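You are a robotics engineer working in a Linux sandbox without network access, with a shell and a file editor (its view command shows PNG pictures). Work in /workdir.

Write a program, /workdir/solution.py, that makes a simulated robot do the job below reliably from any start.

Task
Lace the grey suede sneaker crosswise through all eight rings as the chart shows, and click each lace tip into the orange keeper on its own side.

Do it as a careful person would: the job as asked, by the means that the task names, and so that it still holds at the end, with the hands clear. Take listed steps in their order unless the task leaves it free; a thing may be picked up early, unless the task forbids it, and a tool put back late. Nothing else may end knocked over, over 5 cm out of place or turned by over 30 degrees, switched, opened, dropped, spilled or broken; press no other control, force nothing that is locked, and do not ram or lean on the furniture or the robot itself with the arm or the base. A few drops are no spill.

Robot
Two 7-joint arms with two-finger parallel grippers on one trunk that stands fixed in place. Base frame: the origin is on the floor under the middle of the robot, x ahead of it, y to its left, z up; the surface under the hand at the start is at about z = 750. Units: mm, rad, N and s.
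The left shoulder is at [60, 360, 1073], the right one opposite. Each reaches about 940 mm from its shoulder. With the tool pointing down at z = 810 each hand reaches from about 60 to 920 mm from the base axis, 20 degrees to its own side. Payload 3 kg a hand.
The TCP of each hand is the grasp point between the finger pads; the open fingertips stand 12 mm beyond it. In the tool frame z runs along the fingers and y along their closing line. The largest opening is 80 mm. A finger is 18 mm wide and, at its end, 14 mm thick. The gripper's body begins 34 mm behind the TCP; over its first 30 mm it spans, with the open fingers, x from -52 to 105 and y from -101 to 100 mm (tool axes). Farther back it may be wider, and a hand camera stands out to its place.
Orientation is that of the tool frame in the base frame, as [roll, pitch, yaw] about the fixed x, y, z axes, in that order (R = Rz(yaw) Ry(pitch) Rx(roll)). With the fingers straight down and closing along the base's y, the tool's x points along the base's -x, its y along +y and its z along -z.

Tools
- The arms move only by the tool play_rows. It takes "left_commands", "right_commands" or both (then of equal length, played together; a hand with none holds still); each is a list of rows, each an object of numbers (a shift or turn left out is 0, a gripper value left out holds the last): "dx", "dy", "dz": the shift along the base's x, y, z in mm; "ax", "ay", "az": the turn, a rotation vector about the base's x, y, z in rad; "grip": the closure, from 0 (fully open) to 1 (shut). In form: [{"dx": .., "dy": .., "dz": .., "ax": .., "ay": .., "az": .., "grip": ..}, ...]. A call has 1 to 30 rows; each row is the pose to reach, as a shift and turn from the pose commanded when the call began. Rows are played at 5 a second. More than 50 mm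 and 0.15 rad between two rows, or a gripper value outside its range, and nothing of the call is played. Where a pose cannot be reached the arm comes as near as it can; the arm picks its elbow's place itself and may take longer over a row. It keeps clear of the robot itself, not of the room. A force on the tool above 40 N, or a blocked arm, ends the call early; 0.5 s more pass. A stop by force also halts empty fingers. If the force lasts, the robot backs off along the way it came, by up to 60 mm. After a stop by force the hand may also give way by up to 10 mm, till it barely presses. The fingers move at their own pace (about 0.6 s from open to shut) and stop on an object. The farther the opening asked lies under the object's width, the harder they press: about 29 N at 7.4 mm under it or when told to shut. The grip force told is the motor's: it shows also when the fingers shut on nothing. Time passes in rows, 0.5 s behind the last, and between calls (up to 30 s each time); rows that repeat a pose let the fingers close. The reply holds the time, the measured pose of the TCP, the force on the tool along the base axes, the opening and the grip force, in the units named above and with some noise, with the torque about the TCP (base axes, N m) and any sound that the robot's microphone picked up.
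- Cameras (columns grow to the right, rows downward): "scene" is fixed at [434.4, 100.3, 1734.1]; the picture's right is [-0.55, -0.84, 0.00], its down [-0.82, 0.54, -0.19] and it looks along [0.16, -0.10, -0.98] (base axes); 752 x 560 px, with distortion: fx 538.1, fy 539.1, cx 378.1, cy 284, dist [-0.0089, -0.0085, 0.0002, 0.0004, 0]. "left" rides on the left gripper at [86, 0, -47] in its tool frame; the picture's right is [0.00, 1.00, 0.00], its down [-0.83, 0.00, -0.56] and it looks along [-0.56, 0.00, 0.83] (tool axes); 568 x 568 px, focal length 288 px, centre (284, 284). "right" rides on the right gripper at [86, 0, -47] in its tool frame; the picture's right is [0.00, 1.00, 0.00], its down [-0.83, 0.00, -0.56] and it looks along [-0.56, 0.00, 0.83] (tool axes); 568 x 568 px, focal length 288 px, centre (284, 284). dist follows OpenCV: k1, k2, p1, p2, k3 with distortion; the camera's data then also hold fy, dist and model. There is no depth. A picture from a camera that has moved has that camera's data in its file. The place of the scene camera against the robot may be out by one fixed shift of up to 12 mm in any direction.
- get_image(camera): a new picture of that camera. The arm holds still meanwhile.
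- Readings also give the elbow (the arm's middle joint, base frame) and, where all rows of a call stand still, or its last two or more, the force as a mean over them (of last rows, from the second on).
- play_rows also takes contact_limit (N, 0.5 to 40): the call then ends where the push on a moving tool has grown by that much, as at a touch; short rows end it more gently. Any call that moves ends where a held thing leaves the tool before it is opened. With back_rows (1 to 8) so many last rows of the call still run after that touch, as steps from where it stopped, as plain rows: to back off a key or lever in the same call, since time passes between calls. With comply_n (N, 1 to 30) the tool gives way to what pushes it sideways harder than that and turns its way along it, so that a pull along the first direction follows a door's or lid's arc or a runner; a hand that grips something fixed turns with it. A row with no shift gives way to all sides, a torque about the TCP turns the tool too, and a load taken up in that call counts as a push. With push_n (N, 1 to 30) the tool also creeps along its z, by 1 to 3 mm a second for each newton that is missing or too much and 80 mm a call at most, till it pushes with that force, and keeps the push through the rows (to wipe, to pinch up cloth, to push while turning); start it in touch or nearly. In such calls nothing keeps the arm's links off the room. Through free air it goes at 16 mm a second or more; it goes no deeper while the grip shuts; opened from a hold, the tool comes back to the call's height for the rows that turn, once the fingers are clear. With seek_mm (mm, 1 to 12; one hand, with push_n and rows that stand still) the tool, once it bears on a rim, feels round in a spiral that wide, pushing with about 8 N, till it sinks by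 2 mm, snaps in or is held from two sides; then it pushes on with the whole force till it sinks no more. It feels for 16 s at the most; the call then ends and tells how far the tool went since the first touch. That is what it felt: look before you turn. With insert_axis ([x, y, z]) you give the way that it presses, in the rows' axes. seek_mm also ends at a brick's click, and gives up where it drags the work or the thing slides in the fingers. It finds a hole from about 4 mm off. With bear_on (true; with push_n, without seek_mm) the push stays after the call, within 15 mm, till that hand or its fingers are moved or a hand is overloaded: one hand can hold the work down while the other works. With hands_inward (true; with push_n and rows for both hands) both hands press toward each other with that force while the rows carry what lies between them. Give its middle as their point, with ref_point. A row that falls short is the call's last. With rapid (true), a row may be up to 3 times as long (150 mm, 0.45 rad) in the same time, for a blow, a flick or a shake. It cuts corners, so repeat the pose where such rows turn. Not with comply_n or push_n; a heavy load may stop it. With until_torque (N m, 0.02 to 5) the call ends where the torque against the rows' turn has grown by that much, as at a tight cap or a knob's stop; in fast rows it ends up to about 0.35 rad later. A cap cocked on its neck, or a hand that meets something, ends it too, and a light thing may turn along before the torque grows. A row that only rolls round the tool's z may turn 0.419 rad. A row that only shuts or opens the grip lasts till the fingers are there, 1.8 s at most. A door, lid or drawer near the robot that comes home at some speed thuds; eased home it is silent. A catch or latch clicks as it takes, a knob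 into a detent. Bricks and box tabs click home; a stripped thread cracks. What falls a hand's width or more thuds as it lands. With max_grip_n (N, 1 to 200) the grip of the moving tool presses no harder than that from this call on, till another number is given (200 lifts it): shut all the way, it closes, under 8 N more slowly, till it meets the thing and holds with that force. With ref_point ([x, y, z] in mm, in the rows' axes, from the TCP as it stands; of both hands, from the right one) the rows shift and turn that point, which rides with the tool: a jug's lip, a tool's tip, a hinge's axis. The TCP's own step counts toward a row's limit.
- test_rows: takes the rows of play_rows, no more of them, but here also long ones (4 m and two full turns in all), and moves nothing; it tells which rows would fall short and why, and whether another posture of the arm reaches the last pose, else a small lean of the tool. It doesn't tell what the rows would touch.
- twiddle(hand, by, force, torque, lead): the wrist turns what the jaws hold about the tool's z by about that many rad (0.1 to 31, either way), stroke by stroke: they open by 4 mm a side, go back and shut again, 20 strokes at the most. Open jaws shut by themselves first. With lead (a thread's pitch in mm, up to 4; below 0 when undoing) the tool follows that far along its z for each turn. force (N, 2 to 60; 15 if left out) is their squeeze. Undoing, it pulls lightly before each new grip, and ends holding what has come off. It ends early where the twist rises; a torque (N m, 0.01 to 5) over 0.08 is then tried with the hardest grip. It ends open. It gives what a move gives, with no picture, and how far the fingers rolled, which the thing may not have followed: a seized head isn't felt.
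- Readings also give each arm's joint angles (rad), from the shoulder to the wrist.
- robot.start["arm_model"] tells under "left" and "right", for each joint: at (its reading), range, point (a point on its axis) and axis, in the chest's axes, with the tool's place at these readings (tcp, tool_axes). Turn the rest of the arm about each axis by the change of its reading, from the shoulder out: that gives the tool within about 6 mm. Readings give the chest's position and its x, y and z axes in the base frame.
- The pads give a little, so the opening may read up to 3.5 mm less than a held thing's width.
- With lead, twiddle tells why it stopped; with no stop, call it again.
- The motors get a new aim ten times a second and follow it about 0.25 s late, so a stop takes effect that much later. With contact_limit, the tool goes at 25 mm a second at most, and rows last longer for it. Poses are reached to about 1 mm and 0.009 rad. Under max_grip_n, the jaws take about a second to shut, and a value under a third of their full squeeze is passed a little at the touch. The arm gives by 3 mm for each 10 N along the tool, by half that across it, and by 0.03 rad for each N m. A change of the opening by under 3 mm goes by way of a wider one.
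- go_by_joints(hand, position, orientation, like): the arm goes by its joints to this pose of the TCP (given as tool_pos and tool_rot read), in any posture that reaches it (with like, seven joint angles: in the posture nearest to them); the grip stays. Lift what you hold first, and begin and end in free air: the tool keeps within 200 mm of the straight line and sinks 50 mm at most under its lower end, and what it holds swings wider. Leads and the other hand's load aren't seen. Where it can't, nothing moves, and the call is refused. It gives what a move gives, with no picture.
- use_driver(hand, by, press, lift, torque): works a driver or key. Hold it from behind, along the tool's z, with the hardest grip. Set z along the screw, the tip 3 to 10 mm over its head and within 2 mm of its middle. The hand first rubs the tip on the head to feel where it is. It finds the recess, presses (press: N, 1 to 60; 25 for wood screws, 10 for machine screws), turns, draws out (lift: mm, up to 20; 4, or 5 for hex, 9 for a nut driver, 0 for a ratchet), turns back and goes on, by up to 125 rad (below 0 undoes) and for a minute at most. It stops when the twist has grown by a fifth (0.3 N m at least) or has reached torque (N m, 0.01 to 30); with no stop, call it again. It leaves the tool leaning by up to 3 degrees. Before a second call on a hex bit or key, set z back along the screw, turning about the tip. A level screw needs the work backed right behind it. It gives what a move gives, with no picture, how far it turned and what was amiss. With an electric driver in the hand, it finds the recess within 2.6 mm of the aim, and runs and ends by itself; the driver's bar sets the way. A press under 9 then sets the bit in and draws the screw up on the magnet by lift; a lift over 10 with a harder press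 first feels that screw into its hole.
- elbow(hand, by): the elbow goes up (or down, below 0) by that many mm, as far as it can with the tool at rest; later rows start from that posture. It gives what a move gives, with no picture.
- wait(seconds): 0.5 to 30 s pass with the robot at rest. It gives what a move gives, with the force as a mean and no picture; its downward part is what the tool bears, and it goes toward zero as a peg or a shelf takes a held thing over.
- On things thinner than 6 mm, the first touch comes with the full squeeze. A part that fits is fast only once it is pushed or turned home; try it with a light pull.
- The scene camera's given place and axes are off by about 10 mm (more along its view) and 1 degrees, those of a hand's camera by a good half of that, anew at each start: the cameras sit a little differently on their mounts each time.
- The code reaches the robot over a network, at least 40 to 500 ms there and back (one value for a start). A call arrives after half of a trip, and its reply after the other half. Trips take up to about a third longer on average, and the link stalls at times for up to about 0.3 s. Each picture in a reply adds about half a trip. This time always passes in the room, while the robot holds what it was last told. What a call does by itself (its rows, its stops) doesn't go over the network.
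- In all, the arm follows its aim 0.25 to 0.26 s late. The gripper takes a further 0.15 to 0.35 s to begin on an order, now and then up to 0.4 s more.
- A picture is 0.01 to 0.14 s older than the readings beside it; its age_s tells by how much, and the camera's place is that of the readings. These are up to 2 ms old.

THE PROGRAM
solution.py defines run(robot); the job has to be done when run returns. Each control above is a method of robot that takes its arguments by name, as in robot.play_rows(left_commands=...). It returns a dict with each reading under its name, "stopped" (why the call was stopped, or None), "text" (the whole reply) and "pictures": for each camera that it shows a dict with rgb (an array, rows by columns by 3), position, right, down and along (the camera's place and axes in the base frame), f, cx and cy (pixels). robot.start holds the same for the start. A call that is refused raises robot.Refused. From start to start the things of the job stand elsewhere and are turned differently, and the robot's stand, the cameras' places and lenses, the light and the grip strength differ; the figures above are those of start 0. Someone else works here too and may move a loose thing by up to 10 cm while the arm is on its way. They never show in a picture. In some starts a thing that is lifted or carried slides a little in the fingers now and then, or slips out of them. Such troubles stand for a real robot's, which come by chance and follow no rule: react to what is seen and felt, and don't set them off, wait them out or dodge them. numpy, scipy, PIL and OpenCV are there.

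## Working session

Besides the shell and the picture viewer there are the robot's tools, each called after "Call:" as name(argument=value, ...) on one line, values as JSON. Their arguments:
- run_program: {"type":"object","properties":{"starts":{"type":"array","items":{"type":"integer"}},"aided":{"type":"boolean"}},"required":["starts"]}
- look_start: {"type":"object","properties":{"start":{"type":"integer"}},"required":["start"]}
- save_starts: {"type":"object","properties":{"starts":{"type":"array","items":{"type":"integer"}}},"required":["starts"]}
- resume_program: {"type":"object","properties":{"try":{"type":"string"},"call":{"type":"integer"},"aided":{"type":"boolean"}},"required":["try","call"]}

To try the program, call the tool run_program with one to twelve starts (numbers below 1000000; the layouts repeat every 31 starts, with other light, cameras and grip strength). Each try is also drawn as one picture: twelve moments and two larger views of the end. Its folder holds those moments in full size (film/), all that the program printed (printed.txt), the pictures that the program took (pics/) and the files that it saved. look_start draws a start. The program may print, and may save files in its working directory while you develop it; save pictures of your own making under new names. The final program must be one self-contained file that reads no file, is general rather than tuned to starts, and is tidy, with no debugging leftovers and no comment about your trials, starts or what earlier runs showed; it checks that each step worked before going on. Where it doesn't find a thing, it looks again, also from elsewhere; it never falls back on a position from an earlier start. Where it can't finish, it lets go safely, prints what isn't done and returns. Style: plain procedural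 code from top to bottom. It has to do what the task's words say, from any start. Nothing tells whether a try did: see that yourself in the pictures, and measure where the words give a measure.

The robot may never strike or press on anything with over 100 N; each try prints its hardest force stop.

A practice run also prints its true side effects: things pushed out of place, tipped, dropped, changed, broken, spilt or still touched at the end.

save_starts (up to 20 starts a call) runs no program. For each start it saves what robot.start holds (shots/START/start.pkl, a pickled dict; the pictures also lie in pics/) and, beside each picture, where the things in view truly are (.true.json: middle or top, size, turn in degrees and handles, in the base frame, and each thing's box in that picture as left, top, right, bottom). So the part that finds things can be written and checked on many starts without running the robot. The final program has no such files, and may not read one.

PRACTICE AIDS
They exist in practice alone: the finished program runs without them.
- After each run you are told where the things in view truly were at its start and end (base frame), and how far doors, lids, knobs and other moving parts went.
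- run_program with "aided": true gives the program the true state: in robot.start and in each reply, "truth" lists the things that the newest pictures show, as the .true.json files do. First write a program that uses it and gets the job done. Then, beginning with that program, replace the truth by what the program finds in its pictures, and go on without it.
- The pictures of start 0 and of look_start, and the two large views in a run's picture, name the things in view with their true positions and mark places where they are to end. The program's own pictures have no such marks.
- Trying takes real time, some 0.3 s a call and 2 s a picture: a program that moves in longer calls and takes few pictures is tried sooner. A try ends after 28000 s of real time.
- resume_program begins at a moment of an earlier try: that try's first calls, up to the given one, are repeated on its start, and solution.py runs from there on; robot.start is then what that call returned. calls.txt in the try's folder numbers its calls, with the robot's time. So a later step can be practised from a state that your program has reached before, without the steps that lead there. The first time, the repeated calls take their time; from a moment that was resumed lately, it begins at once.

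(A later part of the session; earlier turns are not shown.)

```bash
cd /workdir && cat p1.py
```

```text
"""Lace the sneaker criss-cross and click both lace tips into the keeper.

One arm does the work. All planning is in the shoe's frame: its origin lies on the table under
the middle of the keeper, with axes toward the heel, to the left of that, and up. Lengths are mm.
"""
import itertools
import re
from types import SimpleNamespace

import cv2
import numpy as np
from scipy import ndimage
from scipy.optimize import least_squares
from scipy.spatial.transform import Rotation

HEEL, LEFT, UP = np.eye(3)
FINGERS_DOWN = np.diag([1.0, -1.0, -1.0])

# The sneaker and its lace.
TABLE_HEIGHT = 750.0
KEEPER = np.array([0.0, 0.0, 125.0])
HOLE_OFFSET, HOLE_DEPTH = 13.0, 10.0
ROWS = np.array([[-126.0, 28.0, 66.0],  # where the lace leaves the toe bar, then the four rings
                 [-103.2, 28.0, 80.7], [-77.1, 28.0, 90.5], [-51.1, 28.0, 99.1], [-25.1, 28.0, 105.4]])
OUTLINE_ALONG = (-197, -182, -155, -126, -103, -50, -20, 0, 55, 92, 110)
OUTLINE_HALF_WIDTH = (1, 35, 48, 54, 56, 53, 47, 46, 46, 36, 1)
OUTLINE_TOP = (20, 40, 54, 68, 78, 96, 105, 108, 110, 116, 116)
TIP_LENGTH, TIP_RADIUS = 36.0, 2.5
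END_LENGTH, ROW_LENGTH = 598.0, 68.0

# The robot.
PAD_HALF, FINGER_END, FINGER_THICKNESS = 9.0, 12.5, 14.0
CAMERA_MOUNT = np.array([86.0, 0.0, -47.0])
FLANGE_BACK, WRIST_OFFSET, WRIST_REACH = 207.0, 88.0, 705.0
TRAVEL_HEIGHT = 165.0
KEEPER_LEAN = 12.0
RING_DIP = 0.25


class Trouble(Exception):
    """A step did not go as planned."""


# ---------------------------------------------------------------- geometry

def unit(vector):
    return np.asarray(vector, float) / np.linalg.norm(vector)


def level(vector):
    return unit([vector[0], vector[1], 1e-9] * np.array([1, 1, 0]) + [1e-9, 0, 0])


def about(axis, degrees):
    return Rotation.from_rotvec(unit(axis) * np.radians(degrees)).as_matrix()


def hand_axes(ahead, fingers=-UP):
    """Tool axes with x along `ahead` and the fingers as nearly along `fingers` as that allows."""
    x = unit(ahead)
    z = unit(fingers - x * np.dot(fingers, x))
    return np.column_stack([x, np.cross(z, x), z])


def row_point(row, side):
    return ROWS[row] * [1, side, 1]


def hole_point(side):
    return KEEPER + side * HOLE_OFFSET * LEFT


def make_tip(nose, axis):
    axis = unit(axis)
    return SimpleNamespace(nose=nose, axis=axis, middle=nose - TIP_LENGTH / 2 * axis, rear=nose - TIP_LENGTH * axis)


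def grid(*ranges):
    return np.array(list(itertools.product(*ranges)), float)


def shoe_height(points):
    along, across = points[..., 0], np.abs(points[..., 1])
    half = np.interp(along, OUTLINE_ALONG, OUTLINE_HALF_WIDTH, left=1e-3, right=1e-3)
    height = np.interp(along, OUTLINE_ALONG, OUTLINE_TOP) * np.clip(1 - (across / half) ** 4, 0, 1) ** 0.4
    for u, v, z in ROWS[1:]:
        height = np.where((abs(along - u) < 9) & (abs(across - v) < 3), z + 9, height)
    return np.where((abs(along) < 10) & (across < 24), KEEPER[2], height)


BODY = np.vstack([grid((-8, 0, 8), range(-100, 101, 5), (-34,)),
                  grid((-18, 18), range(-90, 91, 5), (-34,)),
                  grid((-26, 26), range(-100, 101, 5), (-46,)),
                  grid((-52, -42), range(-20, 21, 5), (-48, -85)),
                  grid((45, 60, 75, 90, 105), range(-20, 21, 5), (-40,)),
                  grid((105,), range(-20, 21, 5), (-75,))])


def body_room(position, axes, margin):
    """The least height of the hand's body over the table and the shoe, were it out by `margin` to a side."""
    points = position + BODY @ axes.T
    return np.min([points[:, 2] - shoe_height(points + shift) for shift in (margin * LEFT, -margin * LEFT)])


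def body_is_clear(position, axes, margin=1.0):
    """Whether the hand's body stays off the table, the shoe and the chart behind the heel."""
    points = position + BODY @ axes.T
    return body_room(position, axes, margin) > margin / 2 and np.all(points[:, 0] + 0.6 * abs(points[:, 1]) < 200)


# ---------------------------------------------------------------- moving the arm

def pose(job):
    position = np.array(job.reading[job.hand + "_tool_pos"], float)
    axes = Rotation.from_euler("xyz", job.reading[job.hand + "_tool_rot"]).as_matrix()
    return job.axes.T @ (position - job.origin), job.axes.T @ axes


def shoulder(job):
    return job.axes.T @ (job.shoulder - job.origin)


def lean_and_yaw(job, position, axes):
    """Split an orientation into its lean and its yaw, and tell how far the wrist is from its stops.

    The last joint cannot turn all the way round, so yaw is counted from the middle of its gap.
    """
    lean = np.cross(-UP, axes[:, 2])
    lean *= np.arctan2(np.linalg.norm(lean), -axes[2, 2]) / max(np.linalg.norm(lean), 1e-9)
    ahead = Rotation.from_rotvec(-lean).apply(axes[:, 0])
    outward = position - shoulder(job)
    gap = np.arctan2(outward[1], outward[0]) + np.radians(-45 if job.hand == "left" else 52)
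    turned = (np.arctan2(ahead[1], ahead[0]) - gap) % (2 * np.pi)
    return lean, gap + turned, np.degrees(min(turned, 2 * np.pi - turned))


def wrist_distance(job, position, axes):
    flange = position - FLANGE_BACK * axes[:, 2] - shoulder(job)
    along = flange @ axes[:, 2]
    return np.hypot(along, np.linalg.norm(flange - along * axes[:, 2]) - WRIST_OFFSET)


def in_reach(job, position, axes):
    return wrist_distance(job, position, axes) < WRIST_REACH and lean_and_yaw(job, position, axes)[2] > 20


def brought_in_reach(job, position, axes):
    while wrist_distance(job, position, axes) > WRIST_REACH:
        position = position + 5 * level(shoulder(job) - position)
    return position


def easy_axes(job, position, ahead, margin):
    """The hand pointing down, its camera as nearly toward `ahead` as keeps the last joint off its stops."""
    choices = [hand_axes(about(UP, turn) @ level(ahead)) for turn in sorted(range(-90, 91, 10), key=abs)]
    return next(axes for axes in choices if lean_and_yaw(job, position, axes)[2] > margin)


def listen(job, reading):
    job.heard += " ".join(re.findall(r"^heard:(.*)", reading["text"], re.MULTILINE))
    return reading


def play(job, rows, **options):
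    job.reading = listen(job, job.robot.play_rows(**{job.hand + "_commands": rows}, **options))
    return job.reading["stopped"]


def jaw_width(job):
    return job.reading[job.hand + "_grip_width"]


def has_tip(job):
    return 2.6 < jaw_width(job) < 6


def set_opening(job, width):
    play(job, [{"grip": 1 - width / 80}])


def plan_path(job, stops, step):
    position, axes = pose(job)
    path = []
    for target, target_axes in stops:
        lean, yaw, _ = lean_and_yaw(job, position, axes)
        target_lean, target_yaw, _ = lean_and_yaw(job, target, target_axes)
        turn = abs(target_yaw - yaw) + np.linalg.norm(target_lean - lean)
        count = int(np.ceil(max(np.linalg.norm(target - position) / step, turn / 0.125, 1)))
        for t in np.arange(1, count + 1) / count:
            tilted = Rotation.from_rotvec(lean + t * (target_lean - lean)).as_matrix()
            turned = about(UP, np.degrees(yaw + t * (target_yaw - yaw)))
            path.append((position + t * (target - position), tilted @ turned @ FINGERS_DOWN))
        position, axes = target, target_axes
    return path + path[-1:]


def travel(job, *stops, step=35.0, opening=None, may_stop=False, **options):
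    """Move through the given (position, axes) poses; returns whether a touch ended the move early."""
    path = plan_path(job, stops, step)
    while path:
        position, axes = pose(job)
        rows, reached, last = [], [0], np.zeros(6)
        while reached[-1] < len(path) and len(rows) < 30:
            target, target_axes = path[reached[-1]]
            row = np.r_[job.axes @ (target - position), job.axes @ Rotation.from_matrix(target_axes @ axes.T).as_rotvec()]
            if rows and np.linalg.norm(row[3:]) > 2.6:
                break
            parts = np.ceil(max(np.linalg.norm((row - last)[:3]) / 48, np.linalg.norm((row - last)[3:]) / 0.145, 1))
            last = last + (row - last) / parts
            rows.append(dict(zip(("dx", "dy", "dz", "ax", "ay", "az"), map(float, last))))
            reached.append(reached[-1] + int(parts == 1))
        if opening is not None:
            rows[0]["grip"], opening = 1 - opening / 80, None
        stopped = play(job, rows, **options) or ""
        if job.held is not None and not has_tip(job):
            raise Trouble("the tip slipped out of the fingers")
        if "left the tool" in stopped:
            played = re.search(r"row (\d+)", stopped)
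            path = path[reached[min(int(played.group(1)), len(rows)) if played else 1]:]
        elif stopped and may_stop:
            return True
        elif stopped:
            raise Trouble(f"the arm was stopped: {stopped}")
        elif np.linalg.norm(pose(job)[0] - position - job.axes.T @ last[:3]) > 25:
            raise Trouble("a pose was out of reach")
        else:
            path = path[reached[-1]:]
    return False


def settle(job, position, axes, point=np.zeros(3), tolerance=0.9):
    """Repeat a pose until the given point of the tool is where it should be."""
    for _ in range(4):
        now, now_axes = pose(job)
        miss = np.linalg.norm(now + now_axes @ point - position - axes @ point)
        if miss < tolerance or miss < 3 and np.linalg.norm(job.reading[job.hand + "_force"]) > 3:
            break
        travel(job, (position, axes))
    if miss > 3:
        raise Trouble("the arm does not reach its pose")


def hop(job, position, axes, opening=None, height=None):
    """Go to a pose by way of a height at which the hand clears the shoe."""
    height = height or job.travel_height
    now, now_axes = pose(job)
    stops = [(position, axes)]
    if position[2] < height:
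        stops.insert(0, (brought_in_reach(job, np.r_[position[:2], height], axes), axes))
    if now[2] < height - 10:
        stops.insert(0, (brought_in_reach(job, np.r_[now[:2], height], now_axes), now_axes))
    travel(job, *stops, opening=opening)


def unwind_shoulder(job):
    """Where the first and third joints have wound against each other, they cost reach: turn them back, well above the shoe."""
    angles = job.reading[job.hand + "_joint angles"]
    if min(abs(angles[0]), abs(angles[2])) > 0.9 and angles[0] * angles[2] < 0:
        place = np.array([-60.0, 0.0, 340.0])
        hop(job, place, hand_axes(level(shoulder(job) - place)))
        job.reading = job.robot.go_by_joints(hand=job.hand, position=list(job.reading[job.hand + "_tool_pos"]),
                                             orientation=list(job.reading[job.hand + "_tool_rot"]), like=[0.3, 0.4, 0, 1.6, 0, 1.2, 0])


# ---------------------------------------------------------------- pictures

def as_view(job, picture):
    axes = job.axes.T @ np.column_stack([picture["right"], picture["down"], picture["along"]])
    red, green, blue = cv2.GaussianBlur(picture["rgb"].astype(np.float32), (0, 0), 0.6).transpose(2, 0, 1)
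    return SimpleNamespace(red=red, green=green, blue=blue, axes=axes,
                           position=job.axes.T @ (np.array(picture["position"], float) - job.origin),
                           focal=np.array([picture["f"], picture.get("fy", picture["f"])], float),
                           centre=np.array([picture["cx"], picture["cy"]], float) - 0.5)


def remounted(view, mount):
    """The view as seen from where the hand camera truly sits: a shift and a turn in its own axes."""
    axes = view.axes @ Rotation.from_rotvec(mount[3:]).as_matrix()
    return SimpleNamespace(**{**vars(view), "position": view.position + view.axes @ mount[:3], "axes": axes})


def look(job):
    return remounted(as_view(job, listen(job, job.robot.get_image(camera=job.hand))["pictures"][job.hand]), job.mount)


def project(view, points):
    seen = (np.asarray(points, float) - view.position) @ view.axes
    return seen[..., :2] / np.maximum(seen[..., 2:], 1e-3) * view.focal + view.centre


def pixels_per_mm(view, point):
    return view.focal[0] / max((point - view.position) @ view.axes[:, 2], 20.0)


def ray(view, pixel):
    return unit(view.axes @ np.r_[(pixel - view.centre) / view.focal, 1.0])


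def at_height(view, pixel, height):
    direction = ray(view, pixel)
    return view.position + direction * (height - view.position[2]) / min(direction[2], -1e-3)


def sample(view, image, points, outside=0.0):
    pixels = project(view, points)
    return ndimage.map_coordinates(image.astype(np.float32), [pixels[..., 1], pixels[..., 0]], order=1, cval=outside)


def orange_mask(view):
    return (view.red > 1.55 * view.green) & (view.red > 2 * view.blue) & (view.green > 0.9 * view.blue) & (view.red > 45)


def table_mask(view):
    return (view.green > 1.08 * view.red + 1) & (view.green > 0.93 * view.blue) & (view.green > 18)


def brass_mask(view, yellow=0.27):
    return (view.red - view.blue > yellow * view.red + 3) & (view.green > 0.68 * view.red) & (view.green < 1.2 * view.red)


# ---------------------------------------------------------------- finding the shoe

def move_frame(job, shift, degrees):
    turn = about(UP, degrees)
    job.origin, job.axes = job.origin + job.axes @ shift, job.axes @ turn
    for end in job.ends.values():
        end.tip = make_tip(turn.T @ (end.tip.nose - shift), turn.T @ end.tip.axis)


def spot_shoe(view):
    """Rough place and direction of the shoe: an orange block with the shoe's colours around it."""
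    orange, table = orange_mask(view), table_mask(view)
    if table.mean() < 0.03:
        return None
    dark = (np.maximum(view.red, view.green) < 0.75 * np.median(view.green[table])) & ~table
    wood = (view.red > 1.1 * view.green) & (view.green > 1.1 * view.blue) & ~orange
    tongue = grid(range(-114, -24, 6), range(-24, 25, 6), (0,))
    tongue[:, 2] = 103 + 0.3 * tongue[:, 0]
    parts = [(dark, tongue), (dark, grid(range(-186, -162, 6), range(-18, 19, 6), (42,))),
             (wood, grid(range(36, 76, 6), range(-10, 11, 5), (75,))),
             (table, grid(range(-194, 107, 15), (-125, -105, 105, 125), (0,))),
             (~table, grid(range(-164, -43, 8), (-44, 44), (25,)))]
    angles = np.arange(-180, 180, 2)
    turns = np.array([about(UP, angle).T for angle in angles])
    count, _, stats, centres = cv2.connectedComponentsWithStats(orange.astype(np.uint8))
    best, best_score = None, 0.68
    for i in range(1, count):
        keeper = at_height(view, centres[i], KEEPER[2] - 4)
        if 450 < stats[i, 4] / pixels_per_mm(view, keeper) ** 2 < 5000:
            foot = keeper * [1, 1, 0]
            scores = np.mean([sample(view, mask, foot + points @ turns).mean(1) for mask, points in parts], axis=0)
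            if scores.max() > best_score:
                best, best_score = (foot, angles[scores.argmax()]), scores.max()
    return best


def keeper_holes(view, wanted=2):
    """Pixels of the keeper's open holes, from right to left, or None."""
    count, labels, stats, centres = cv2.connectedComponentsWithStats(orange_mask(view).astype(np.uint8))
    scale = pixels_per_mm(view, KEEPER)
    redness = view.red - (view.green + view.blue) / 2
    for i in range(1, count):
        if not 400 < stats[i, 4] / scale ** 2 < 6000:
            continue
        if np.linalg.norm(at_height(view, centres[i], KEEPER[2]) - KEEPER) > 130:
            continue
        gaps, gap_count = ndimage.label(ndimage.binary_fill_holes(labels == i) & (labels != i))
        holes = []
        for gap in (gaps == j + 1 for j in range(gap_count)):
            if 15 < gap.sum() / scale ** 2 < 110 and view.red[gap].min() < 0.7 * np.median(view.red[labels == i]):
                near = ndimage.binary_dilation(gap, np.ones((5, 5)))
                orange = np.median(redness[ndimage.binary_dilation(near, np.ones((3, 3))) & ~near])
                weight = np.clip((0.8 * orange - redness) / (0.6 * orange), 0, 1) * near
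                holes.append(np.array(ndimage.center_of_mass(weight)[::-1]))
        holes.sort(key=lambda pixel: at_height(view, pixel, KEEPER[2])[1])
        if len(holes) == wanted:
            span = np.linalg.norm(at_height(view, holes[-1], KEEPER[2]) - at_height(view, holes[0], KEEPER[2]))
            if abs(span - 2 * HOLE_OFFSET * (wanted - 1)) < 5:
                return np.array(holes)
    return None


def view_keeper(job, yaw=0, pitch=0, roll=0, back=130, aside=0, above=230):
    """Look down at the keeper, with the camera on the robot's side of the hand when yaw is 0."""
    upright = hand_axes(about(UP, yaw) @ level(shoulder(job)))
    axes = upright @ about([0, 1, 0], -pitch) @ about([1, 0, 0], roll)
    camera = KEEPER + upright @ [back, aside, -above]
    hop(job, brought_in_reach(job, camera - axes @ CAMERA_MOUNT, axes), axes, opening=80)
    return look(job)


def fit_keeper(sightings, fit_mount):
    """Shift and turn of the keeper (and of the camera on its mount) that explain the holes seen."""
    def misfit(x):
        holes = KEEPER + x[:3] + np.outer([-HOLE_OFFSET, HOLE_OFFSET], about(UP, x[3]) @ LEFT)
        errors = [(project(remounted(view, x[4:]), holes) - pixels).ravel() for view, pixels in sightings]
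        firmness = 0.15 if fit_mount else 1000.0
        return np.r_[np.concatenate(errors), firmness * x[4:7] / 5, firmness * x[7:] / 0.01, firmness * x[2] / 5]
    fit = least_squares(misfit, np.zeros(10), x_scale="jac")
    return fit.x, np.abs(fit.fun[:-7]).max()


def find_shoe(job):
    """Put the frame roughly on the shoe, from the hand camera or else from the scene camera."""
    for back, aside, above in ((150, 0, 260), (200, 120, 330), (200, -120, 330)):
        found = spot_shoe(view_keeper(job, back=back, aside=aside, above=above))
        if found:
            return move_frame(job, *found)
    park(job, job.hand)
    found = spot_shoe(as_view(job, job.robot.get_image(camera="scene")["pictures"]["scene"]))
    if not found:
        raise Trouble("the sneaker is not to be seen")
    return move_frame(job, *found)


def calibrate(job):
    """Measure the keeper's holes from all round: that gives the shoe's frame and the camera's mount."""
    way = 1 if job.hand == "left" else -1
    stations = [(0, 25, 0, 110, 0, 120), (65 * way, 0, 20 * way, 70, -40 * way, 140), (65 * way, 0, 0, 70, 0, 130),
                (0, 0, 0, 130, 0, 210), (-65 * way, 0, -20 * way, 70, 40 * way, 140), (-65 * way, 0, 0, 70, 0, 130),
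                (-110 * way, 0, 0, 70, 0, 140)]
    for _ in range(3):
        job.mount = np.zeros(6)
        find_shoe(job)
        views = [view_keeper(job, *station) for station in stations]
        sightings = [(view, pixels) for view in views if (pixels := keeper_holes(view)) is not None]
        if len(sightings) >= 6:
            fit, worst = fit_keeper(sightings, fit_mount=True)
            if worst < 1.5:
                job.mount = fit[4:]
                return move_frame(job, fit[:3], fit[3])
    raise Trouble("the keeper could not be measured")


def park(job, hand):
    """Draw an arm back beside its shoulder, clear of the table and of the other arm."""
    arm = SimpleNamespace(**{**vars(job), "hand": hand, "shoulder": shoulder_place(job.robot, hand)})
    place = arm.shoulder + [270, 160 if hand == "left" else -160, 80]
    hop(arm, job.axes.T @ (place - job.origin), job.axes.T @ hand_axes([-1, 0, 0]), height=300)
    job.reading = arm.reading


def shoulder_place(robot, hand):
    chest = np.array(robot.start["chest position"], float)
    return chest + np.array(robot.start["arm_model"][hand]["point"][0]) @ np.array(robot.start["chest axes"])


def begin(robot):
    """Find the shoe in the scene picture, choose the arm for it and draw the other one back."""
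    job = SimpleNamespace(robot=robot, reading=robot.start, hand="left", shoulder=shoulder_place(robot, "left"),
                          origin=TABLE_HEIGHT * UP, axes=np.eye(3), mount=np.zeros(6), held=None, ends={},
                          heard="", travel_height=TRAVEL_HEIGHT)
    found = spot_shoe(as_view(job, robot.start["pictures"]["scene"]))
    if not found:
        park(job, "left")
        park(job, "right")
        found = spot_shoe(as_view(job, robot.get_image(camera="scene")["pictures"]["scene"]))
    if not found:
        raise Trouble("the sneaker is not to be seen")
    move_frame(job, *found)
    left, right = (np.linalg.norm((shoulder_place(robot, hand) - job.origin)[:2]) for hand in ("left", "right"))
    job.hand = "left" if left < max(815, right) else "right"
    job.shoulder = shoulder_place(robot, job.hand)
    park(job, "right" if job.hand == "left" else "left")
    return job
```

```bash
cd /workdir && sed -n 1,320p p2.py
```

```text
def follow_shoe(job, view):
    """Put the frame back on the shoe if this view shows that it has shifted; returns by how much."""
    open_sides = [side for side in (-1, 1) if not job.ends[side].clicked]
    pixels = keeper_holes(view, len(open_sides))
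    if pixels is None:
        return np.inf
    holes = np.array([at_height(view, pixel, KEEPER[2]) for pixel in pixels])
    shift = np.mean(holes - [hole_point(side) for side in open_sides], axis=0)
    turn = np.arctan2(holes[0, 0] - holes[-1, 0], holes[-1, 1] - holes[0, 1])
    moved = max(np.linalg.norm(shift), np.linalg.norm(shift + turn * ROWS[1, 0] * LEFT))
    print("   shoe", shift, "%.2f" % np.degrees(turn), "%.1f" % moved)
    if moved > 1.0:
        move_frame(job, shift, np.degrees(turn))
    return moved


def measure_shoe(job):
    """Look at the keeper from several sides until the frame is seen to sit on the shoe."""
    for attempt, yaw in enumerate((0, 35, -35, 0, 35, -35, 0, 35)):
        if attempt in (3, 6):
            find_shoe(job)
        if follow_shoe(job, view_keeper(job, yaw, 0, 0, 60, 0, 140)) < 4:
            return
    raise Trouble("the keeper could not be measured")


# ---------------------------------------------------------------- finding a tip

def brass_marks(view, near):
    """The two end pixels of each slim brass mark that has a tip's size at about that point's distance.

    The stricter colours part a tip from wood, cardboard or reflected light that it touches.
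    """
    scale = pixels_per_mm(view, near)
    disc = cv2.getStructuringElement(cv2.MORPH_ELLIPSE, (int(5 * scale) | 1,) * 2)
    marks = []
    for yellow in (0.27, 0.33, 0.39, 0.45):
        mask = cv2.morphologyEx(brass_mask(view, yellow).astype(np.uint8), cv2.MORPH_CLOSE, disc)
        _, labels, stats, _ = cv2.connectedComponentsWithStats(mask)
        for i in np.flatnonzero((stats[:, 4] > 45 * scale ** 2) & (stats[:, 4] < 520 * scale ** 2)):
            pixels = np.argwhere(labels == i)[:, ::-1]
            middle = pixels.mean(0)
            spreads, directions = np.linalg.eigh(np.cov(pixels.T))
            along = (pixels - middle) @ directions[:, 1]
            mark = middle + np.outer([along.min(), along.max()], directions[:, 1])
            known = any(min(abs(mark - other).max(), abs(mark - other[::-1]).max()) < 2 * scale for other in marks)
            if 2.6 < np.sqrt(12 * spreads[0]) / scale < 9.5 and 12 < np.ptp(along) / scale < 60 and not known:
                marks.append(mark)
    return marks


def crossing(views, pixels):
    """The point nearest to the rays through one pixel of each view, and by how much they miss it."""
    across = [np.eye(3) - np.outer(d, d) for d in map(ray, views, pixels)]
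    point = np.linalg.solve(sum(across), sum(a @ view.position for a, view in zip(across, views)))
    return point, sum(np.linalg.norm(a @ (point - view.position)) for a, view in zip(across, views))


def whiteness_beyond(views, end, outward):
    sideways = unit(np.cross(outward, end - views[0].position))
    points = end + np.array([[a * outward + b * sideways for b in (-2, 0, 2)] for a in (3, 5, 7)])
    return np.mean([np.log(sample(view, np.minimum(view.red, view.blue), points).max(1) + 5) for view in views])


def yellowness(views, points):
    return np.mean([np.median(sample(view, (view.red - view.blue) / (view.red + 5), points)) for view in views])


def tip_from_marks(views, marks, heading):
    """The tip whose ends lie at these pixels of the two views, or None; the lace tells its rear from its nose."""
    (nose, nose_miss), (rear, rear_miss) = (crossing(views, pair) for pair in zip(*marks))
    if max(nose_miss, rear_miss) > 3.5 or not 19 < np.linalg.norm(nose - rear) < 42 or not -5 < min(nose[2], rear[2]) < 160:
        return None
    beyond = np.outer([4, 6, 8, 10], unit(nose - rear))
    if min(yellowness(views, nose + beyond), yellowness(views, rear - beyond)) > 0.4 * yellowness(views, np.linspace(nose, rear, 12)):
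        return None
    if max(nose[2], rear[2]) < 10:
        nose, rear = (at_height(views[1], pixel, max((point[2] + TIP_RADIUS) / 2, TIP_RADIUS)) for pixel, point in zip(marks[1], (nose, rear)))
    axis = unit(nose - rear)
    if whiteness_beyond(views, nose, axis) - whiteness_beyond(views, rear, -axis) > 0.35 * axis @ heading:
        nose, rear, axis = rear, nose, -axis
    slant = abs(unit(rear - (views[0].position + views[1].position) / 2) @ axis)
    length = np.linalg.norm(nose - rear) - TIP_RADIUS * slant / max(np.sqrt(1 - slant ** 2), 0.5)
    tip = make_tip(nose - np.clip(length - TIP_LENGTH, -2, 2) / 2 * axis, axis)
    tip.views, tip.length, tip.misfit = views, length, abs(length - TIP_LENGTH) + nose_miss + rear_miss
    return tip


def tips_in(views, near, heading):
    """The tips that both views show, each from the pair of marks that fits it best."""
    pairs = itertools.product(*(brass_marks(view, near) for view in views), (1, -1))
    found = [tip_from_marks(views, (first, second[::order]), heading) for first, second, order in pairs]
    tips = []
    for tip in sorted(filter(None, found), key=lambda tip: tip.misfit):
        if all(np.linalg.norm(tip.middle - better.middle) > 14 for better in tips):
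            tips.append(tip)
    return tips


def tips_near(job, place, heading, ahead=None):
    """Take two pictures side by side over a place and return the tips there, the nearest first."""
    centre = np.r_[place[:2], max(100.0, place[2] + 48)]
    axes = easy_axes(job, centre, heading if ahead is None else ahead, 25)
    views = []
    for aside in sorted((-30, 30), key=lambda aside: aside * (centre - pose(job)[0]) @ axes[:, 1]):
        position = brought_in_reach(job, centre + axes @ [-25, aside, 0], axes)
        position[2] = max(position[2], shoe_height(position + grid(range(-28, 29, 2), range(-28, 29, 2), (0,))).max() + 24)
        if views or np.linalg.norm((position - pose(job)[0])[:2]) < 70 and pose(job)[1][:, 0] @ axes[:, 0] > 0.8:
            now, now_axes = pose(job)
            travel(job, (np.r_[now[:2], max(now[2], position[2])], now_axes), (position, axes))
        else:
            hop(job, position, axes, opening=30)
        views.append(look(job))
    return sorted(tips_in(views, place, heading), key=lambda tip: np.linalg.norm(tip.middle - place))


def survey_marks(job):
    """Survey the shoe and the table round it; yields the place and direction of each brass mark."""
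    axes = hand_axes(level(shoulder(job)))
    for along, across in ((-90, 0), (-90, -170), (-90, 170), (-250, 0), (20, -110), (20, 110)):
        hop(job, brought_in_reach(job, np.array([along, across, 290.0]), axes), axes, opening=80)
        view = look(job)
        found = []
        for mark in brass_marks(view, view.position * [1, 1, 0] + [0, 0, 30] - 100 * axes[:, 0]):
            heights = np.arange(130.0, 0.0, -2.0)
            line = np.array([at_height(view, mark.mean(0), height) for height in heights])
            height = heights[np.argmax(heights <= shoe_height(line) + 3)]
            first, second = (at_height(view, pixel, height) for pixel in mark)
            middle = (first + second) / 2
            known = any(np.linalg.norm(middle - place) < 20 for place, _ in found)
            if np.linalg.norm(middle) < END_LENGTH and np.linalg.norm(first - second) < 60 and not known:
                found.append((middle, unit(second - first)))
        yield found


def own_tip(job, end, tips):
    """Of the tips seen, the one that belongs to this end of the lace."""
    def distance(tip, other):
        return np.linalg.norm(tip.middle - other.middle)

    other = job.ends[-end.home]
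    around = grid(range(-30, 31, 10), range(-30, 31, 10), (0,))
    tips = [tip for tip in tips if tip.middle[2] < shoe_height(tip.middle + around).max() + 30]
    if other.clicked:
        tips = [tip for tip in tips if distance(tip, other.tip) > 15]
    else:
        others = min(tips, key=lambda tip: distance(tip, other.tip) - min(distance(tip, end.tip), 70), default=None)
        if others and distance(others, other.tip) < min(70, distance(others, end.tip)):
            other.tip = others
            tips = [tip for tip in tips if distance(tip, others) > 6]
    tips = [tip for tip in tips if np.linalg.norm(tip.rear - row_point(end.rings, end.side)) < free_length(end) + ROW_LENGTH]
    return min(tips, key=lambda tip: distance(tip, end.tip), default=None)


def search_tip(job, end):
    """Look everywhere for this end's tip."""
    measure_shoe(job)
    for found in survey_marks(job):
        for place, direction in sorted(found, key=lambda mark: np.linalg.norm(mark[0] - end.tip.middle))[:3]:
            outward = direction * np.sign(direction[1] * place[1] + 1e-9)
            tip = own_tip(job, end, tips_near(job, place, np.zeros(3), outward))
            if tip:
                return tip
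    raise Trouble("a lace tip is not to be seen")


def find_tip(job, end):
    """Look at this end's tip until it is seen to lie still; search for it if it is not where it was left."""
    turns = [0, 0, 50, -50]
    for _ in range(10):
        tip = own_tip(job, end, tips_near(job, end.tip.middle, end.tip.axis, about(UP, turns[0]) @ end.tip.axis))
        if not tip:
            turns.pop(0)
        if not turns:
            tip, turns = search_tip(job, end), [0, 50, -50]
        if tip:
            moved = max(np.linalg.norm(tip.nose - end.tip.nose), np.linalg.norm(tip.rear - end.tip.rear))
            end.tip = tip
            if moved < 2.5:
                return tip
    raise Trouble("a lace tip does not come to rest")


def lies_on_table(tip):
    return max(tip.nose[2], tip.rear[2]) < 6.5 and tip.length > 31


def lies_in_ring(tip, row, side):
    ring = row_point(row, side)
    if side * tip.axis[1] < 0.4:
        return False
    out = (tip.nose[1] - ring[1]) / tip.axis[1]
    return 8 < out < TIP_LENGTH + 4 and np.linalg.norm(tip.nose - out * tip.axis - ring) < 6.5


# ---------------------------------------------------------------- taking and laying down a tip

def finger_points(opening):
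    across = np.r_[opening / 2:opening / 2 + FINGER_THICKNESS + 1:2]
    return grid(range(-9, 10, 3), np.r_[-across, across], (FINGER_END,))


def blocked_share(tip, position, axes, opening):
    """How much of the table under and between the fingers is covered by anything but this tip."""
    points = position + grid(range(-10, 11, 2), np.arange(-15 - opening / 2, 15.1 + opening / 2), (FINGER_END,)) @ axes.T
    points[:, 2] = 2
    beside = abs((points - tip.rear) @ np.cross(UP, level(tip.axis)))
    points = points[beside > 5.5 + 0.3 * np.maximum((tip.rear - points) @ tip.axis, 0)]
    return 1 - np.mean(np.max([sample(view, table_mask(view), points) for view in tip.views], axis=0))


def rear_grasp_pose(tip, upright, yaw=0):
    """For threading, the nose points toward the camera; to be stood upright, away from it."""
    heading = about(UP, yaw) @ level(tip.axis)
    if upright:
        axes = hand_axes(-heading) @ about([0, 1, 0], -KEEPER_LEAN)
        touch, corner = tip.rear, [PAD_HALF, 0, FINGER_END]
    else:
        axes = hand_axes(heading)
        touch, corner = tip.rear + 3.0 * tip.axis, [0, 0, FINGER_END]
    return np.r_[touch[:2], -1.0] - axes @ corner, axes


def plan_rear_grasp(job, tip, upright):
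    if not lies_on_table(tip):
        return None
    for yaw, opening in itertools.product((0, 8, -8) if upright else (0, 10, -10, 18, -18, 24, -24, 30, -30), (22, 17, 13)):
        position, axes = rear_grasp_pose(tip, upright, yaw)
        opening += abs(yaw) / 3
        if in_reach(job, position, axes) and body_is_clear(position, axes) and blocked_share(tip, position, axes, opening) < 0.02:
            return position, axes, opening
    return None


def plan_any_grasp(job, tip, misses):
    """The grasp with most room for the fingers, however the tip lies; each miss shifts it along the tip."""
    best, least, favoured = None, np.inf, (5, 18, 30)[misses % 3]
    for from_nose, yaw, roll in itertools.product((5, 12, 18, 25, 32), range(-180, 180, 15), (0, -15, 15)):
        slope = np.clip(np.degrees(np.arcsin(tip.axis[2])) * np.cos(np.radians(yaw)), -20, 20)
        axes = hand_axes(about(UP, yaw) @ level(tip.axis)) @ about([0, 1, 0], slope) @ about([1, 0, 0], roll)
        askew = abs(axes[:, 1] @ tip.axis)
        if askew > 0.55:
            continue
        opening = 12 + 20 * askew
        position = tip.nose - from_nose * tip.axis - 6.5 * axes[:, 2]
        fingers = position + finger_points(opening) @ axes.T
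        sunk = max(np.max(shoe_height(fingers) - fingers[:, 2]), 0)
        cost = sunk + 6 * askew + abs(roll) / 15 + abs(from_nose - favoured) / 15 + abs(yaw) / 120
        if cost < least and in_reach(job, position, axes) and body_is_clear(position + sunk * UP, axes, margin=3):
            cost += 60 * blocked_share(tip, position, axes, opening) * (tip.middle[2] < 8)
            if cost < least:
                position[2] += max(-1.0 - fingers[:, 2].min(), 0)
                best, least = (position, axes, opening), cost
    if best is None:
        raise Trouble("a lace tip lies where the hand cannot take it")
    return best


def lower_fingers(job, position, axes, short):
    """Come down gently; a touch may stop the fingers `short` of the place and no more."""
    for _ in range(4):
        touched = travel(job, (position, axes), step=2, contact_limit=3, may_stop=True)
        push = job.reading[job.hand + "_force"][2]
        if touched or push > 2 or -0.8 < pose(job)[0][2] - position[2] < 0.6:
            break
    now, _ = pose(job)
    if now[2] > position[2] + short:
        raise Trouble("something is in the way of the fingers")
    if push > 1.5:
        travel(job, (now + 0.3 * push * UP, axes))


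def in_hand(tip, position, axes):
    """Where a tip will sit, in the tool's frame, once the fingers have closed on it at this pose."""
    nose, axis = axes.T @ (tip.nose - position), axes.T @ tip.axis
    from_nose = np.clip((nose - [0, 0, 9]) @ axis, 0, TIP_LENGTH)
    in_jaws = unit(axis * [1, 0, 1])
    return make_tip((nose - from_nose * axis) * [1, 0, 1] + from_nose * in_jaws, in_jaws)


def grip_tip(job, end, position, axes, opening, short=2.8):
    """Come down on this end's tip, close the fingers and note how it sits in them."""
    on_table = position[2] < 20
    end.misses += 1
    above = position - (15 if on_table else 25) * axes[:, 2]
    now, now_axes = pose(job)
    near = np.linalg.norm((now - position)[:2]) < 75 and now_axes[:, 0] @ axes[:, 0] > 0.7
    hop(job, above, axes, opening=opening, height=max(above[2] + 15, now[2]) if near else None)
    settle(job, above, axes, tolerance=1.2)
    if on_table and opening > 14:
        # The fingers reach farther as they close, so most of the closing is done off the table.
        lower_fingers(job, position + 2.2 * UP, axes, short - 1)
        set_opening(job, 11)
    lower_fingers(job, position, axes, short)
    play(job, [{"grip": 1.0}], max_grip_n=7)
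    for _ in range(3):
        play(job, [{"grip": 1.0}] * 2, max_grip_n=200)
        if not has_tip(job):
            raise Trouble("the fingers missed the tip")
        if job.reading[job.hand + "_gripper_force"] > 16:
            break
    job.held, end.misses = in_hand(end.tip, *pose(job)), 0


def holding(job, nose, axes):
    """The pose that puts the held tip's nose at a point."""
    return nose - axes @ job.held.nose, axes


def release(job, end, opening):
    position, axes = pose(job)
    end.tip = make_tip(position + axes @ job.held.nose, axes @ job.held.axis)
    job.held = None
    set_opening(job, opening)


def laying_pose(job, held, spot):
    """The pose that lays a tip, so held, at a spot; the hand leans where that helps it to reach."""
```

```bash
cd /workdir && sed -n 321,600p p2.py
```

```text
    axes = hand_axes(spot.axis * np.sign(held.axis[0] + 0.05))
    choices = []
    for lean in (0, 6, -6, 12, -12, 18, -18):
        leaning = axes @ about([0, 1, 0], lean)
        lowest = np.r_[grid((-PAD_HALF, PAD_HALF), (0,), (FINGER_END,)), [held.nose, held.rear] - TIP_RADIUS * leaning[2]] @ leaning[2]
        position = np.r_[(spot.nose - leaning @ held.nose)[:2], 0.5 - lowest.min()]
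        choices.append((max(wrist_distance(job, position, leaning), WRIST_REACH - 15), position, leaning))
    return min(choices, key=lambda choice: choice[0])[1:]


def free_spot(job, end, ring, distance, held, upright=False):
    """Look over the table beside a ring and choose where a tip can be laid and taken again.

    Slack lace pushes a tip on, so there has to be more table ahead of it.
    """
    side = np.sign(ring[1])
    place = np.array([-75.0, side * (70 + 0.6 * distance), 200 + 0.25 * distance])
    axes = easy_axes(job, place, side * LEFT, 45)
    hop(job, brought_in_reach(job, place, axes), axes)
    view = look(job)
    along, across = np.arange(-420, 201, 2), side * np.arange(0, 461, 2)
    bare = sample(view, table_mask(view), grid(along, across, (2,))).reshape(len(along), len(across)) > 0.5
    bare, table = (2 * ndimage.distance_transform_edt(np.pad(mask, 1))[1:-1, 1:-1] for mask in (bare, ndimage.binary_closing(bare, iterations=4)))

    def lack(room, point, needed):
        return max(needed - room[int((point[0] + 420) / 2), int(abs(point[1]) / 2)], 0) ** 2 / 10

    choices = []
    for away, bearing, bend in grid(range(90, int(max(distance, 200)) + 1, 10), range(-66, 31, 6), range(-45, 46, 15)):
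        rear = ring * [1, 1, 0] + away * about(UP, -side * bearing) @ (side * LEFT) + TIP_RADIUS * UP
        heading = about(UP, -side * (bearing + bend)) @ (side * LEFT)
        tip = make_tip(rear + TIP_LENGTH * heading, heading)
        cost = lack(bare, tip.rear, 34) + lack(bare, tip.nose, 24) + lack(table, tip.nose + np.clip(distance - 100, 5, 45) * heading, 32)
        cost += max(90 - np.linalg.norm(tip.middle - job.ends[-end.home].tip.middle), 0) ** 2 / 800
        choices.append((cost + (abs(away - distance) / 30) ** 1.5 + abs(bearing) / 25 + (bend / 20) ** 2, tip))
    for _, tip in sorted(choices, key=lambda choice: choice[0]):
        poses = [laying_pose(job, held, tip), rear_grasp_pose(tip, upright)]
        if all(in_reach(job, p + 8 * level(p - shoulder(job)), a) and body_is_clear(p, a, margin=12) for p, a in poses):
            return tip
    raise Trouble("there is no free place on the table")


def lay_down(job, end, spot, run_in=0.0):
    """Carry the held tip to a spot on the table, trailing the lace behind it; nearer if the lace holds it back."""
    ring = row_point(end.rings, end.side)
    position, axes = laying_pose(job, job.held, spot)
    for nearer in (0, 0, 15, 15, 25):
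        position = position + nearer * level(ring - position)
        low = position + 12 * UP - (np.clip(abs(position[1]) - 125, 0, run_in) + 6) * spot.axis
        over = brought_in_reach(job, np.r_[(low - 15 * spot.axis)[:2], np.clip(pose(job)[0][2] - 10, low[2], job.travel_height)], axes)
        if not travel(job, (over, axes), (low, axes), (position + 8 * UP - 3 * spot.axis, axes), step=6, contact_limit=3.5, may_stop=True):
            travel(job, (position, axes), step=3, contact_limit=4, may_stop=True)
            break
        now, now_axes = pose(job)
        travel(job, (now + 8 * level(ring - now) + 10 * UP, now_axes), step=4)
    release(job, end, 14)
    position, axes = pose(job)
    travel(job, (position + 30 * UP, axes), step=15)


def shift_tip(job, end):
    """Take a tip from wherever it lies to a free spot on its side of the shoe."""
    position, axes, opening = plan_any_grasp(job, end.tip, end.misses)
    spot = free_spot(job, end, row_point(end.rings, end.side), 150, in_hand(end.tip, position, axes), is_laced(end))
    grip_tip(job, end, position, axes, opening, short=3 if lies_on_table(end.tip) else 6)
    travel(job, (brought_in_reach(job, np.r_[position[:2], job.travel_height + 10], axes), axes), step=5, contact_limit=5)
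    lay_down(job, end, spot, run_in=70)


# ---------------------------------------------------------------- lacing

def free_length(end):
    return END_LENGTH - ROW_LENGTH * end.rings


def is_laced(end):
    return end.rings == 4 and end.drawn


def count_ring(end, change):
    end.rings, end.side, end.entered, end.drawn = end.rings + change, -end.side, False, False


def draw_out(job, end):
    """Take the nose that sticks out of a ring, draw the tip through its middle and lay it on the table."""
    tip, side = end.tip, -end.side
    ring = row_point(end.rings + 1, side)
    axes = hand_axes(side * LEFT, 0.25 * HEEL - UP) @ about([0, 1, 0], np.clip(np.degrees(tip.axis[2]), -17, 0))
    out = (tip.nose[1] - ring[1]) / tip.axis[1]
    clear = PAD_HALF + np.clip(out - 11, 3.5, 6) + (0, 2, -1.5)[end.misses % 3]
    pinch = tip.nose - out * tip.axis + max(clear, out - 5) * unit(tip.axis + axes[:, 0])
    position = pinch - 7 * axes[:, 2]
    spot = free_spot(job, end, ring, 105, in_hand(tip, position, axes))
    grip_tip(job, end, position, axes, 12 + 2 * abs((tip.nose - pinch) @ axes[:, 1]), short=4.5)
    way = unit(side * LEFT + 0.22 * HEEL + 0.08 * UP)
    axes = hand_axes(way, 0.25 * HEEL - UP) @ hand_axes(job.held.axis, UP).T
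    out += 2
    for aside, above in ((0.8, 0.5), (3, 2), (-2, 2), (1, -2.5), (0.8, 0.5)):
        centre = ring + aside * HEEL + above * UP
        travel(job, holding(job, centre + (out + 2) * way, axes), step=3)
        if not travel(job, holding(job, centre + (TIP_LENGTH + 28) * way, axes), step=2.5, contact_limit=2.8, may_stop=True):
            break
        out = TIP_LENGTH - 6
    count_ring(end, 1)
    lay_down(job, end, spot)


def draw_slack(job, end, spare=0.0):
    """Lift the held tip until the lace is snug, or all but `spare`; if it comes out too long, it has missed its last ring."""
    ring, full = row_point(end.rings, end.side), free_length(end)
    position, axes = pose(job)
    foot = np.array([np.clip(position[0], -90, -40), end.side * 120.0, 0.0])

    def lifted(length, axes):
        return foot + UP * (ring[2] + np.sqrt(length ** 2 - np.sum((foot - ring)[:2] ** 2))) - axes @ job.held.rear, axes

    for lean in range(0, 75, 5):
        top_axes = about(np.cross(level(foot - shoulder(job)), UP), lean) @ axes
        if wrist_distance(job, *lifted(full + 30 - spare, top_axes)) < WRIST_REACH - 10:
            break
    stops, length = [(brought_in_reach(job, np.r_[position[:2], 140.0], axes), axes)], 0.0
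    for _ in range(5):
        held_back = length < full - 30 and travel(job, *stops, lifted(full - max(30, spare), top_axes), step=5, contact_limit=3.5, may_stop=True)
        if not held_back and spare:
            return
        if not held_back and not travel(job, lifted(full + 30, top_axes), step=2, contact_limit=2.8, may_stop=True):
            return count_ring(end, -1)
        position, axes = pose(job)
        before, length = length, np.linalg.norm(position + axes @ job.held.rear - ring)
        if length > full - 10 or length > full - 50 and length < before + 2:
            return
        stops = [(np.r_[position[:2], max(position[2] - (15 if length > full - 50 else 40), 140)], axes)]
        travel(job, *stops, step=8)
    other = job.ends[-end.home]
    if other.side == end.side and not other.clicked:
        ring = row_point(other.rings, other.side)
        if abs(np.linalg.norm(position + axes @ job.held.rear - ring) - free_length(other)) < 15:
            end.tip = other.tip
            lay_down(job, other, free_spot(job, other, ring, 220, job.held, is_laced(other)), run_in=60)
            raise Trouble("the other end's tip was taken")
    if length < 200:
        raise Trouble("the lace is caught")


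def seen_hold(job, view, gripped):
    """The held tip, slid along its own axis to where the camera sees its nose."""
    position, axes = pose(job)
    dome = gripped.nose - TIP_RADIUS * gripped.axis
    outline = dome + TIP_RADIUS * unit(np.cross(LEFT, dome - axes.T @ (view.position - position)))
    slides = np.arange(-12, 9, 0.25)
    points = outline + np.array([[slide * gripped.axis + aside * LEFT for aside in np.arange(-5, 5.1, 0.25)] for slide in slides])
    labels, _ = ndimage.label(sample(view, brass_mask(view), position + points @ axes.T) > 0.5)
    brass = labels == 1 + np.argmax(np.bincount(labels.ravel(), minlength=2)[1:])
    slide = max(slides[brass.sum(1) > 5], default=-np.inf)
    print("hold", slide)
    if abs(slide) > 7:
        raise Trouble("the tip has slid in the fingers")
    return make_tip(gripped.nose + 0.8 * slide * gripped.axis, gripped.axis)


def survey_shoe(job, place, axes):
    """With a tip in hand, look down at the keeper until the frame is seen to sit on the shoe."""
    for nudge in (0, 0, 25, -15):
        travel(job, (brought_in_reach(job, place + nudge * HEEL, axes), axes), step=15)
        if follow_shoe(job, look(job)) < 5:
            return
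    raise Trouble("the keeper is not where it was")


def push_nose(job, centre, axes):
    """Push the held tip along its own axis through the middle of a ring; returns how far its nose got."""
    axis = axes @ job.held.axis
    out = min(17.5, job.held.nose[0] - PAD_HALF - 3.5)
    for _ in range(3):
        touched = travel(job, holding(job, centre + out * axis, axes), step=2.5, contact_limit=4, may_stop=True)
        position, now_axes = pose(job)
        depth = (position + now_axes @ job.held.nose - centre) @ axis
        if not touched or not 2.5 < depth <= 13:
            break
    return depth


def put_through(job, end):
    """Bring the held tip across the shoe and leave it balanced in the next ring, pushed in from the inside."""
    row, side, gripped = end.rings + 1, -end.side, job.held
    ring = row_point(row, side)
    gap = (ROWS[row - 1, 0] + ring[0]) / 2
    fingers = (0.42 if row == 4 else 0.3) * HEEL - UP
    straight = hand_axes(side * LEFT + 0.05 * HEEL - RING_DIP * UP, fingers)
    aimed = hand_axes(side * LEFT + 0.18 * HEEL - RING_DIP * UP, fingers)
    across = hand_axes(level(straight[:, 0]))
    over = np.array([gap + 1, ring[1] - side * 3.5, ring[2] + 18])
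    travel(job, (brought_in_reach(job, np.array([gap - 10, -side * 150, 215.0]), across), across), step=20)
    for higher in (0.0, 2.5, -2.0):
        survey_shoe(job, np.array([max(gap, -85), -side * 60, 205.0]), across)
        travel(job, holding(job, over - 60 * across[:, 0] + 12 * UP, straight), holding(job, over, straight), step=12)
        job.held = seen_hold(job, look(job), gripped)
        centre = ring - (1.0 if row == 4 else 0.0) * HEEL + higher * UP
        before = holding(job, centre - 3.8 * aimed @ job.held.axis, aimed)
        travel(job, holding(job, over, straight), step=4)
        if not travel(job, holding(job, over - 17 * UP, straight), before, step=3, contact_limit=6, may_stop=True):
            settle(job, *before, point=job.held.nose)
            if push_nose(job, centre, aimed) > 13:
                release(job, end, 9)
                end.entered = True
                position, axes = pose(job)
                return travel(job, (position - 28 * axes[:, 2], axes), step=7)
            travel(job, before, step=4)
        position, axes = pose(job)
        travel(job, (position - 30 * axes[:, 2], axes), step=6)
    raise Trouble("the tip does not go through the ring")


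# ---------------------------------------------------------------- the keeper

def keeper_axes(job, side):
    """The hand lying on its side with the held tip upright, turned as the wrist allows and so that its body has most room."""
    turns = range(-110, -19, 2) if job.hand == "right" else [*range(-80, -59, 2), *range(20, 81, 2)]
    choices = []
    for turn in turns:
        ahead = about(UP, turn) @ level(-shoulder(job))
        position, axes = holding(job, hole_point(side) - HOLE_DEPTH * UP, hand_axes(UP, ahead) @ hand_axes(-job.held.axis, UP).T)
        if side * ahead[1] < 0.35:
            stretch = max(wrist_distance(job, position + 60 * UP, axes) - WRIST_REACH + 10, 0)
            choices.append((min(body_room(position, axes, 3), 30) - stretch - abs(abs(turn) - 60) / 20, axes))
    return max(choices, key=lambda choice: choice[0])[1]


def click_in(job, end):
    """Stand the held tip upright and press it into the hole on its side until it clicks."""
    hole, axes = hole_point(end.home), keeper_axes(job, end.home)
    ahead = level(axes[:, 2])
    downward = hand_axes(ahead)
    travel(job, (brought_in_reach(job, np.array([-45, end.home * 120, 250.0]), downward), downward), step=20)
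    survey_shoe(job, np.array([-20, 0, 235.0]) - 50 * downward[:, 0] + 15 * end.home * LEFT, downward)
    travel(job, holding(job, hole + 75 * UP - 30 * ahead, axes), holding(job, hole + 25 * UP, axes), step=12)
    job.heard = ""
    for offset in [np.zeros(3)] + [2.8 * about(UP, angle) @ ahead for angle in (0, 120, 240, 60, 180, 300)]:
        above = holding(job, hole + offset + 4 * UP, axes)
        travel(job, above, step=5)
        settle(job, *above, point=job.held.nose)
        for depth in (HOLE_DEPTH - 3, HOLE_DEPTH + 0.5, HOLE_DEPTH + 2, HOLE_DEPTH + 3.5, HOLE_DEPTH + 5, HOLE_DEPTH + 7):
            touched = travel(job, holding(job, hole + offset - depth * UP, axes), step=1.2, contact_limit=9, may_stop=True)
            end.clicked = bool(re.search("snap|click", job.heard))
            if end.clicked or touched and depth < HOLE_DEPTH:
                break
        if end.clicked:
            job.heard, job.travel_height = "", TRAVEL_HEIGHT + 65
            release(job, end, 11)
            position, axes = pose(job)
            back = position - 45 * axes[:, 2]
            return travel(job, (back, axes), (back - 30 * ahead + 100 * UP, axes), step=8)
    position, axes = pose(job)
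    travel(job, (position + 25 * UP, axes), step=4)
    raise Trouble("the tip does not click into the keeper")


def stands_in_keeper(view, side):
    """Whether metal rises from that hole and turns into white lace at the height of a tip pushed home."""
    top = TIP_LENGTH - HOLE_DEPTH
    sideways = level(np.cross(UP, hole_point(side) - view.position))
    heights = np.arange(0.0, top + 5)
    points = np.array([[hole_point(side) + height * UP + aside * sideways for aside in range(-3, 4)] for height in heights])
    red, blue = sample(view, view.red, points), sample(view, view.blue, points)
    metal = ((blue < 0.6 * red) & (red > 25)).sum(1) >= 3
    lace = ((blue > 0.75 * red) & (blue > 0.75 * np.median(red[heights < 5]))).sum(1) >= 2
    return metal[heights < top - 9].mean() > 0.75 and lace[heights > top].mean() > 0.7


def check_keeper(job):
    """Look at the keeper from several sides, and take back the click of a tip that is not in it."""
    unseen = [side for side, end in job.ends.items() if end.clicked]
    for yaw in (0, 40, -40, 75, -75):
        if unseen:
            view = view_keeper(job, yaw, 0, 0, 140, 0, 150)
            unseen = [side for side in unseen if not stands_in_keeper(view, side)]
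            print("   unseen", unseen)
    for side in unseen:
        job.ends[side].clicked = False
```

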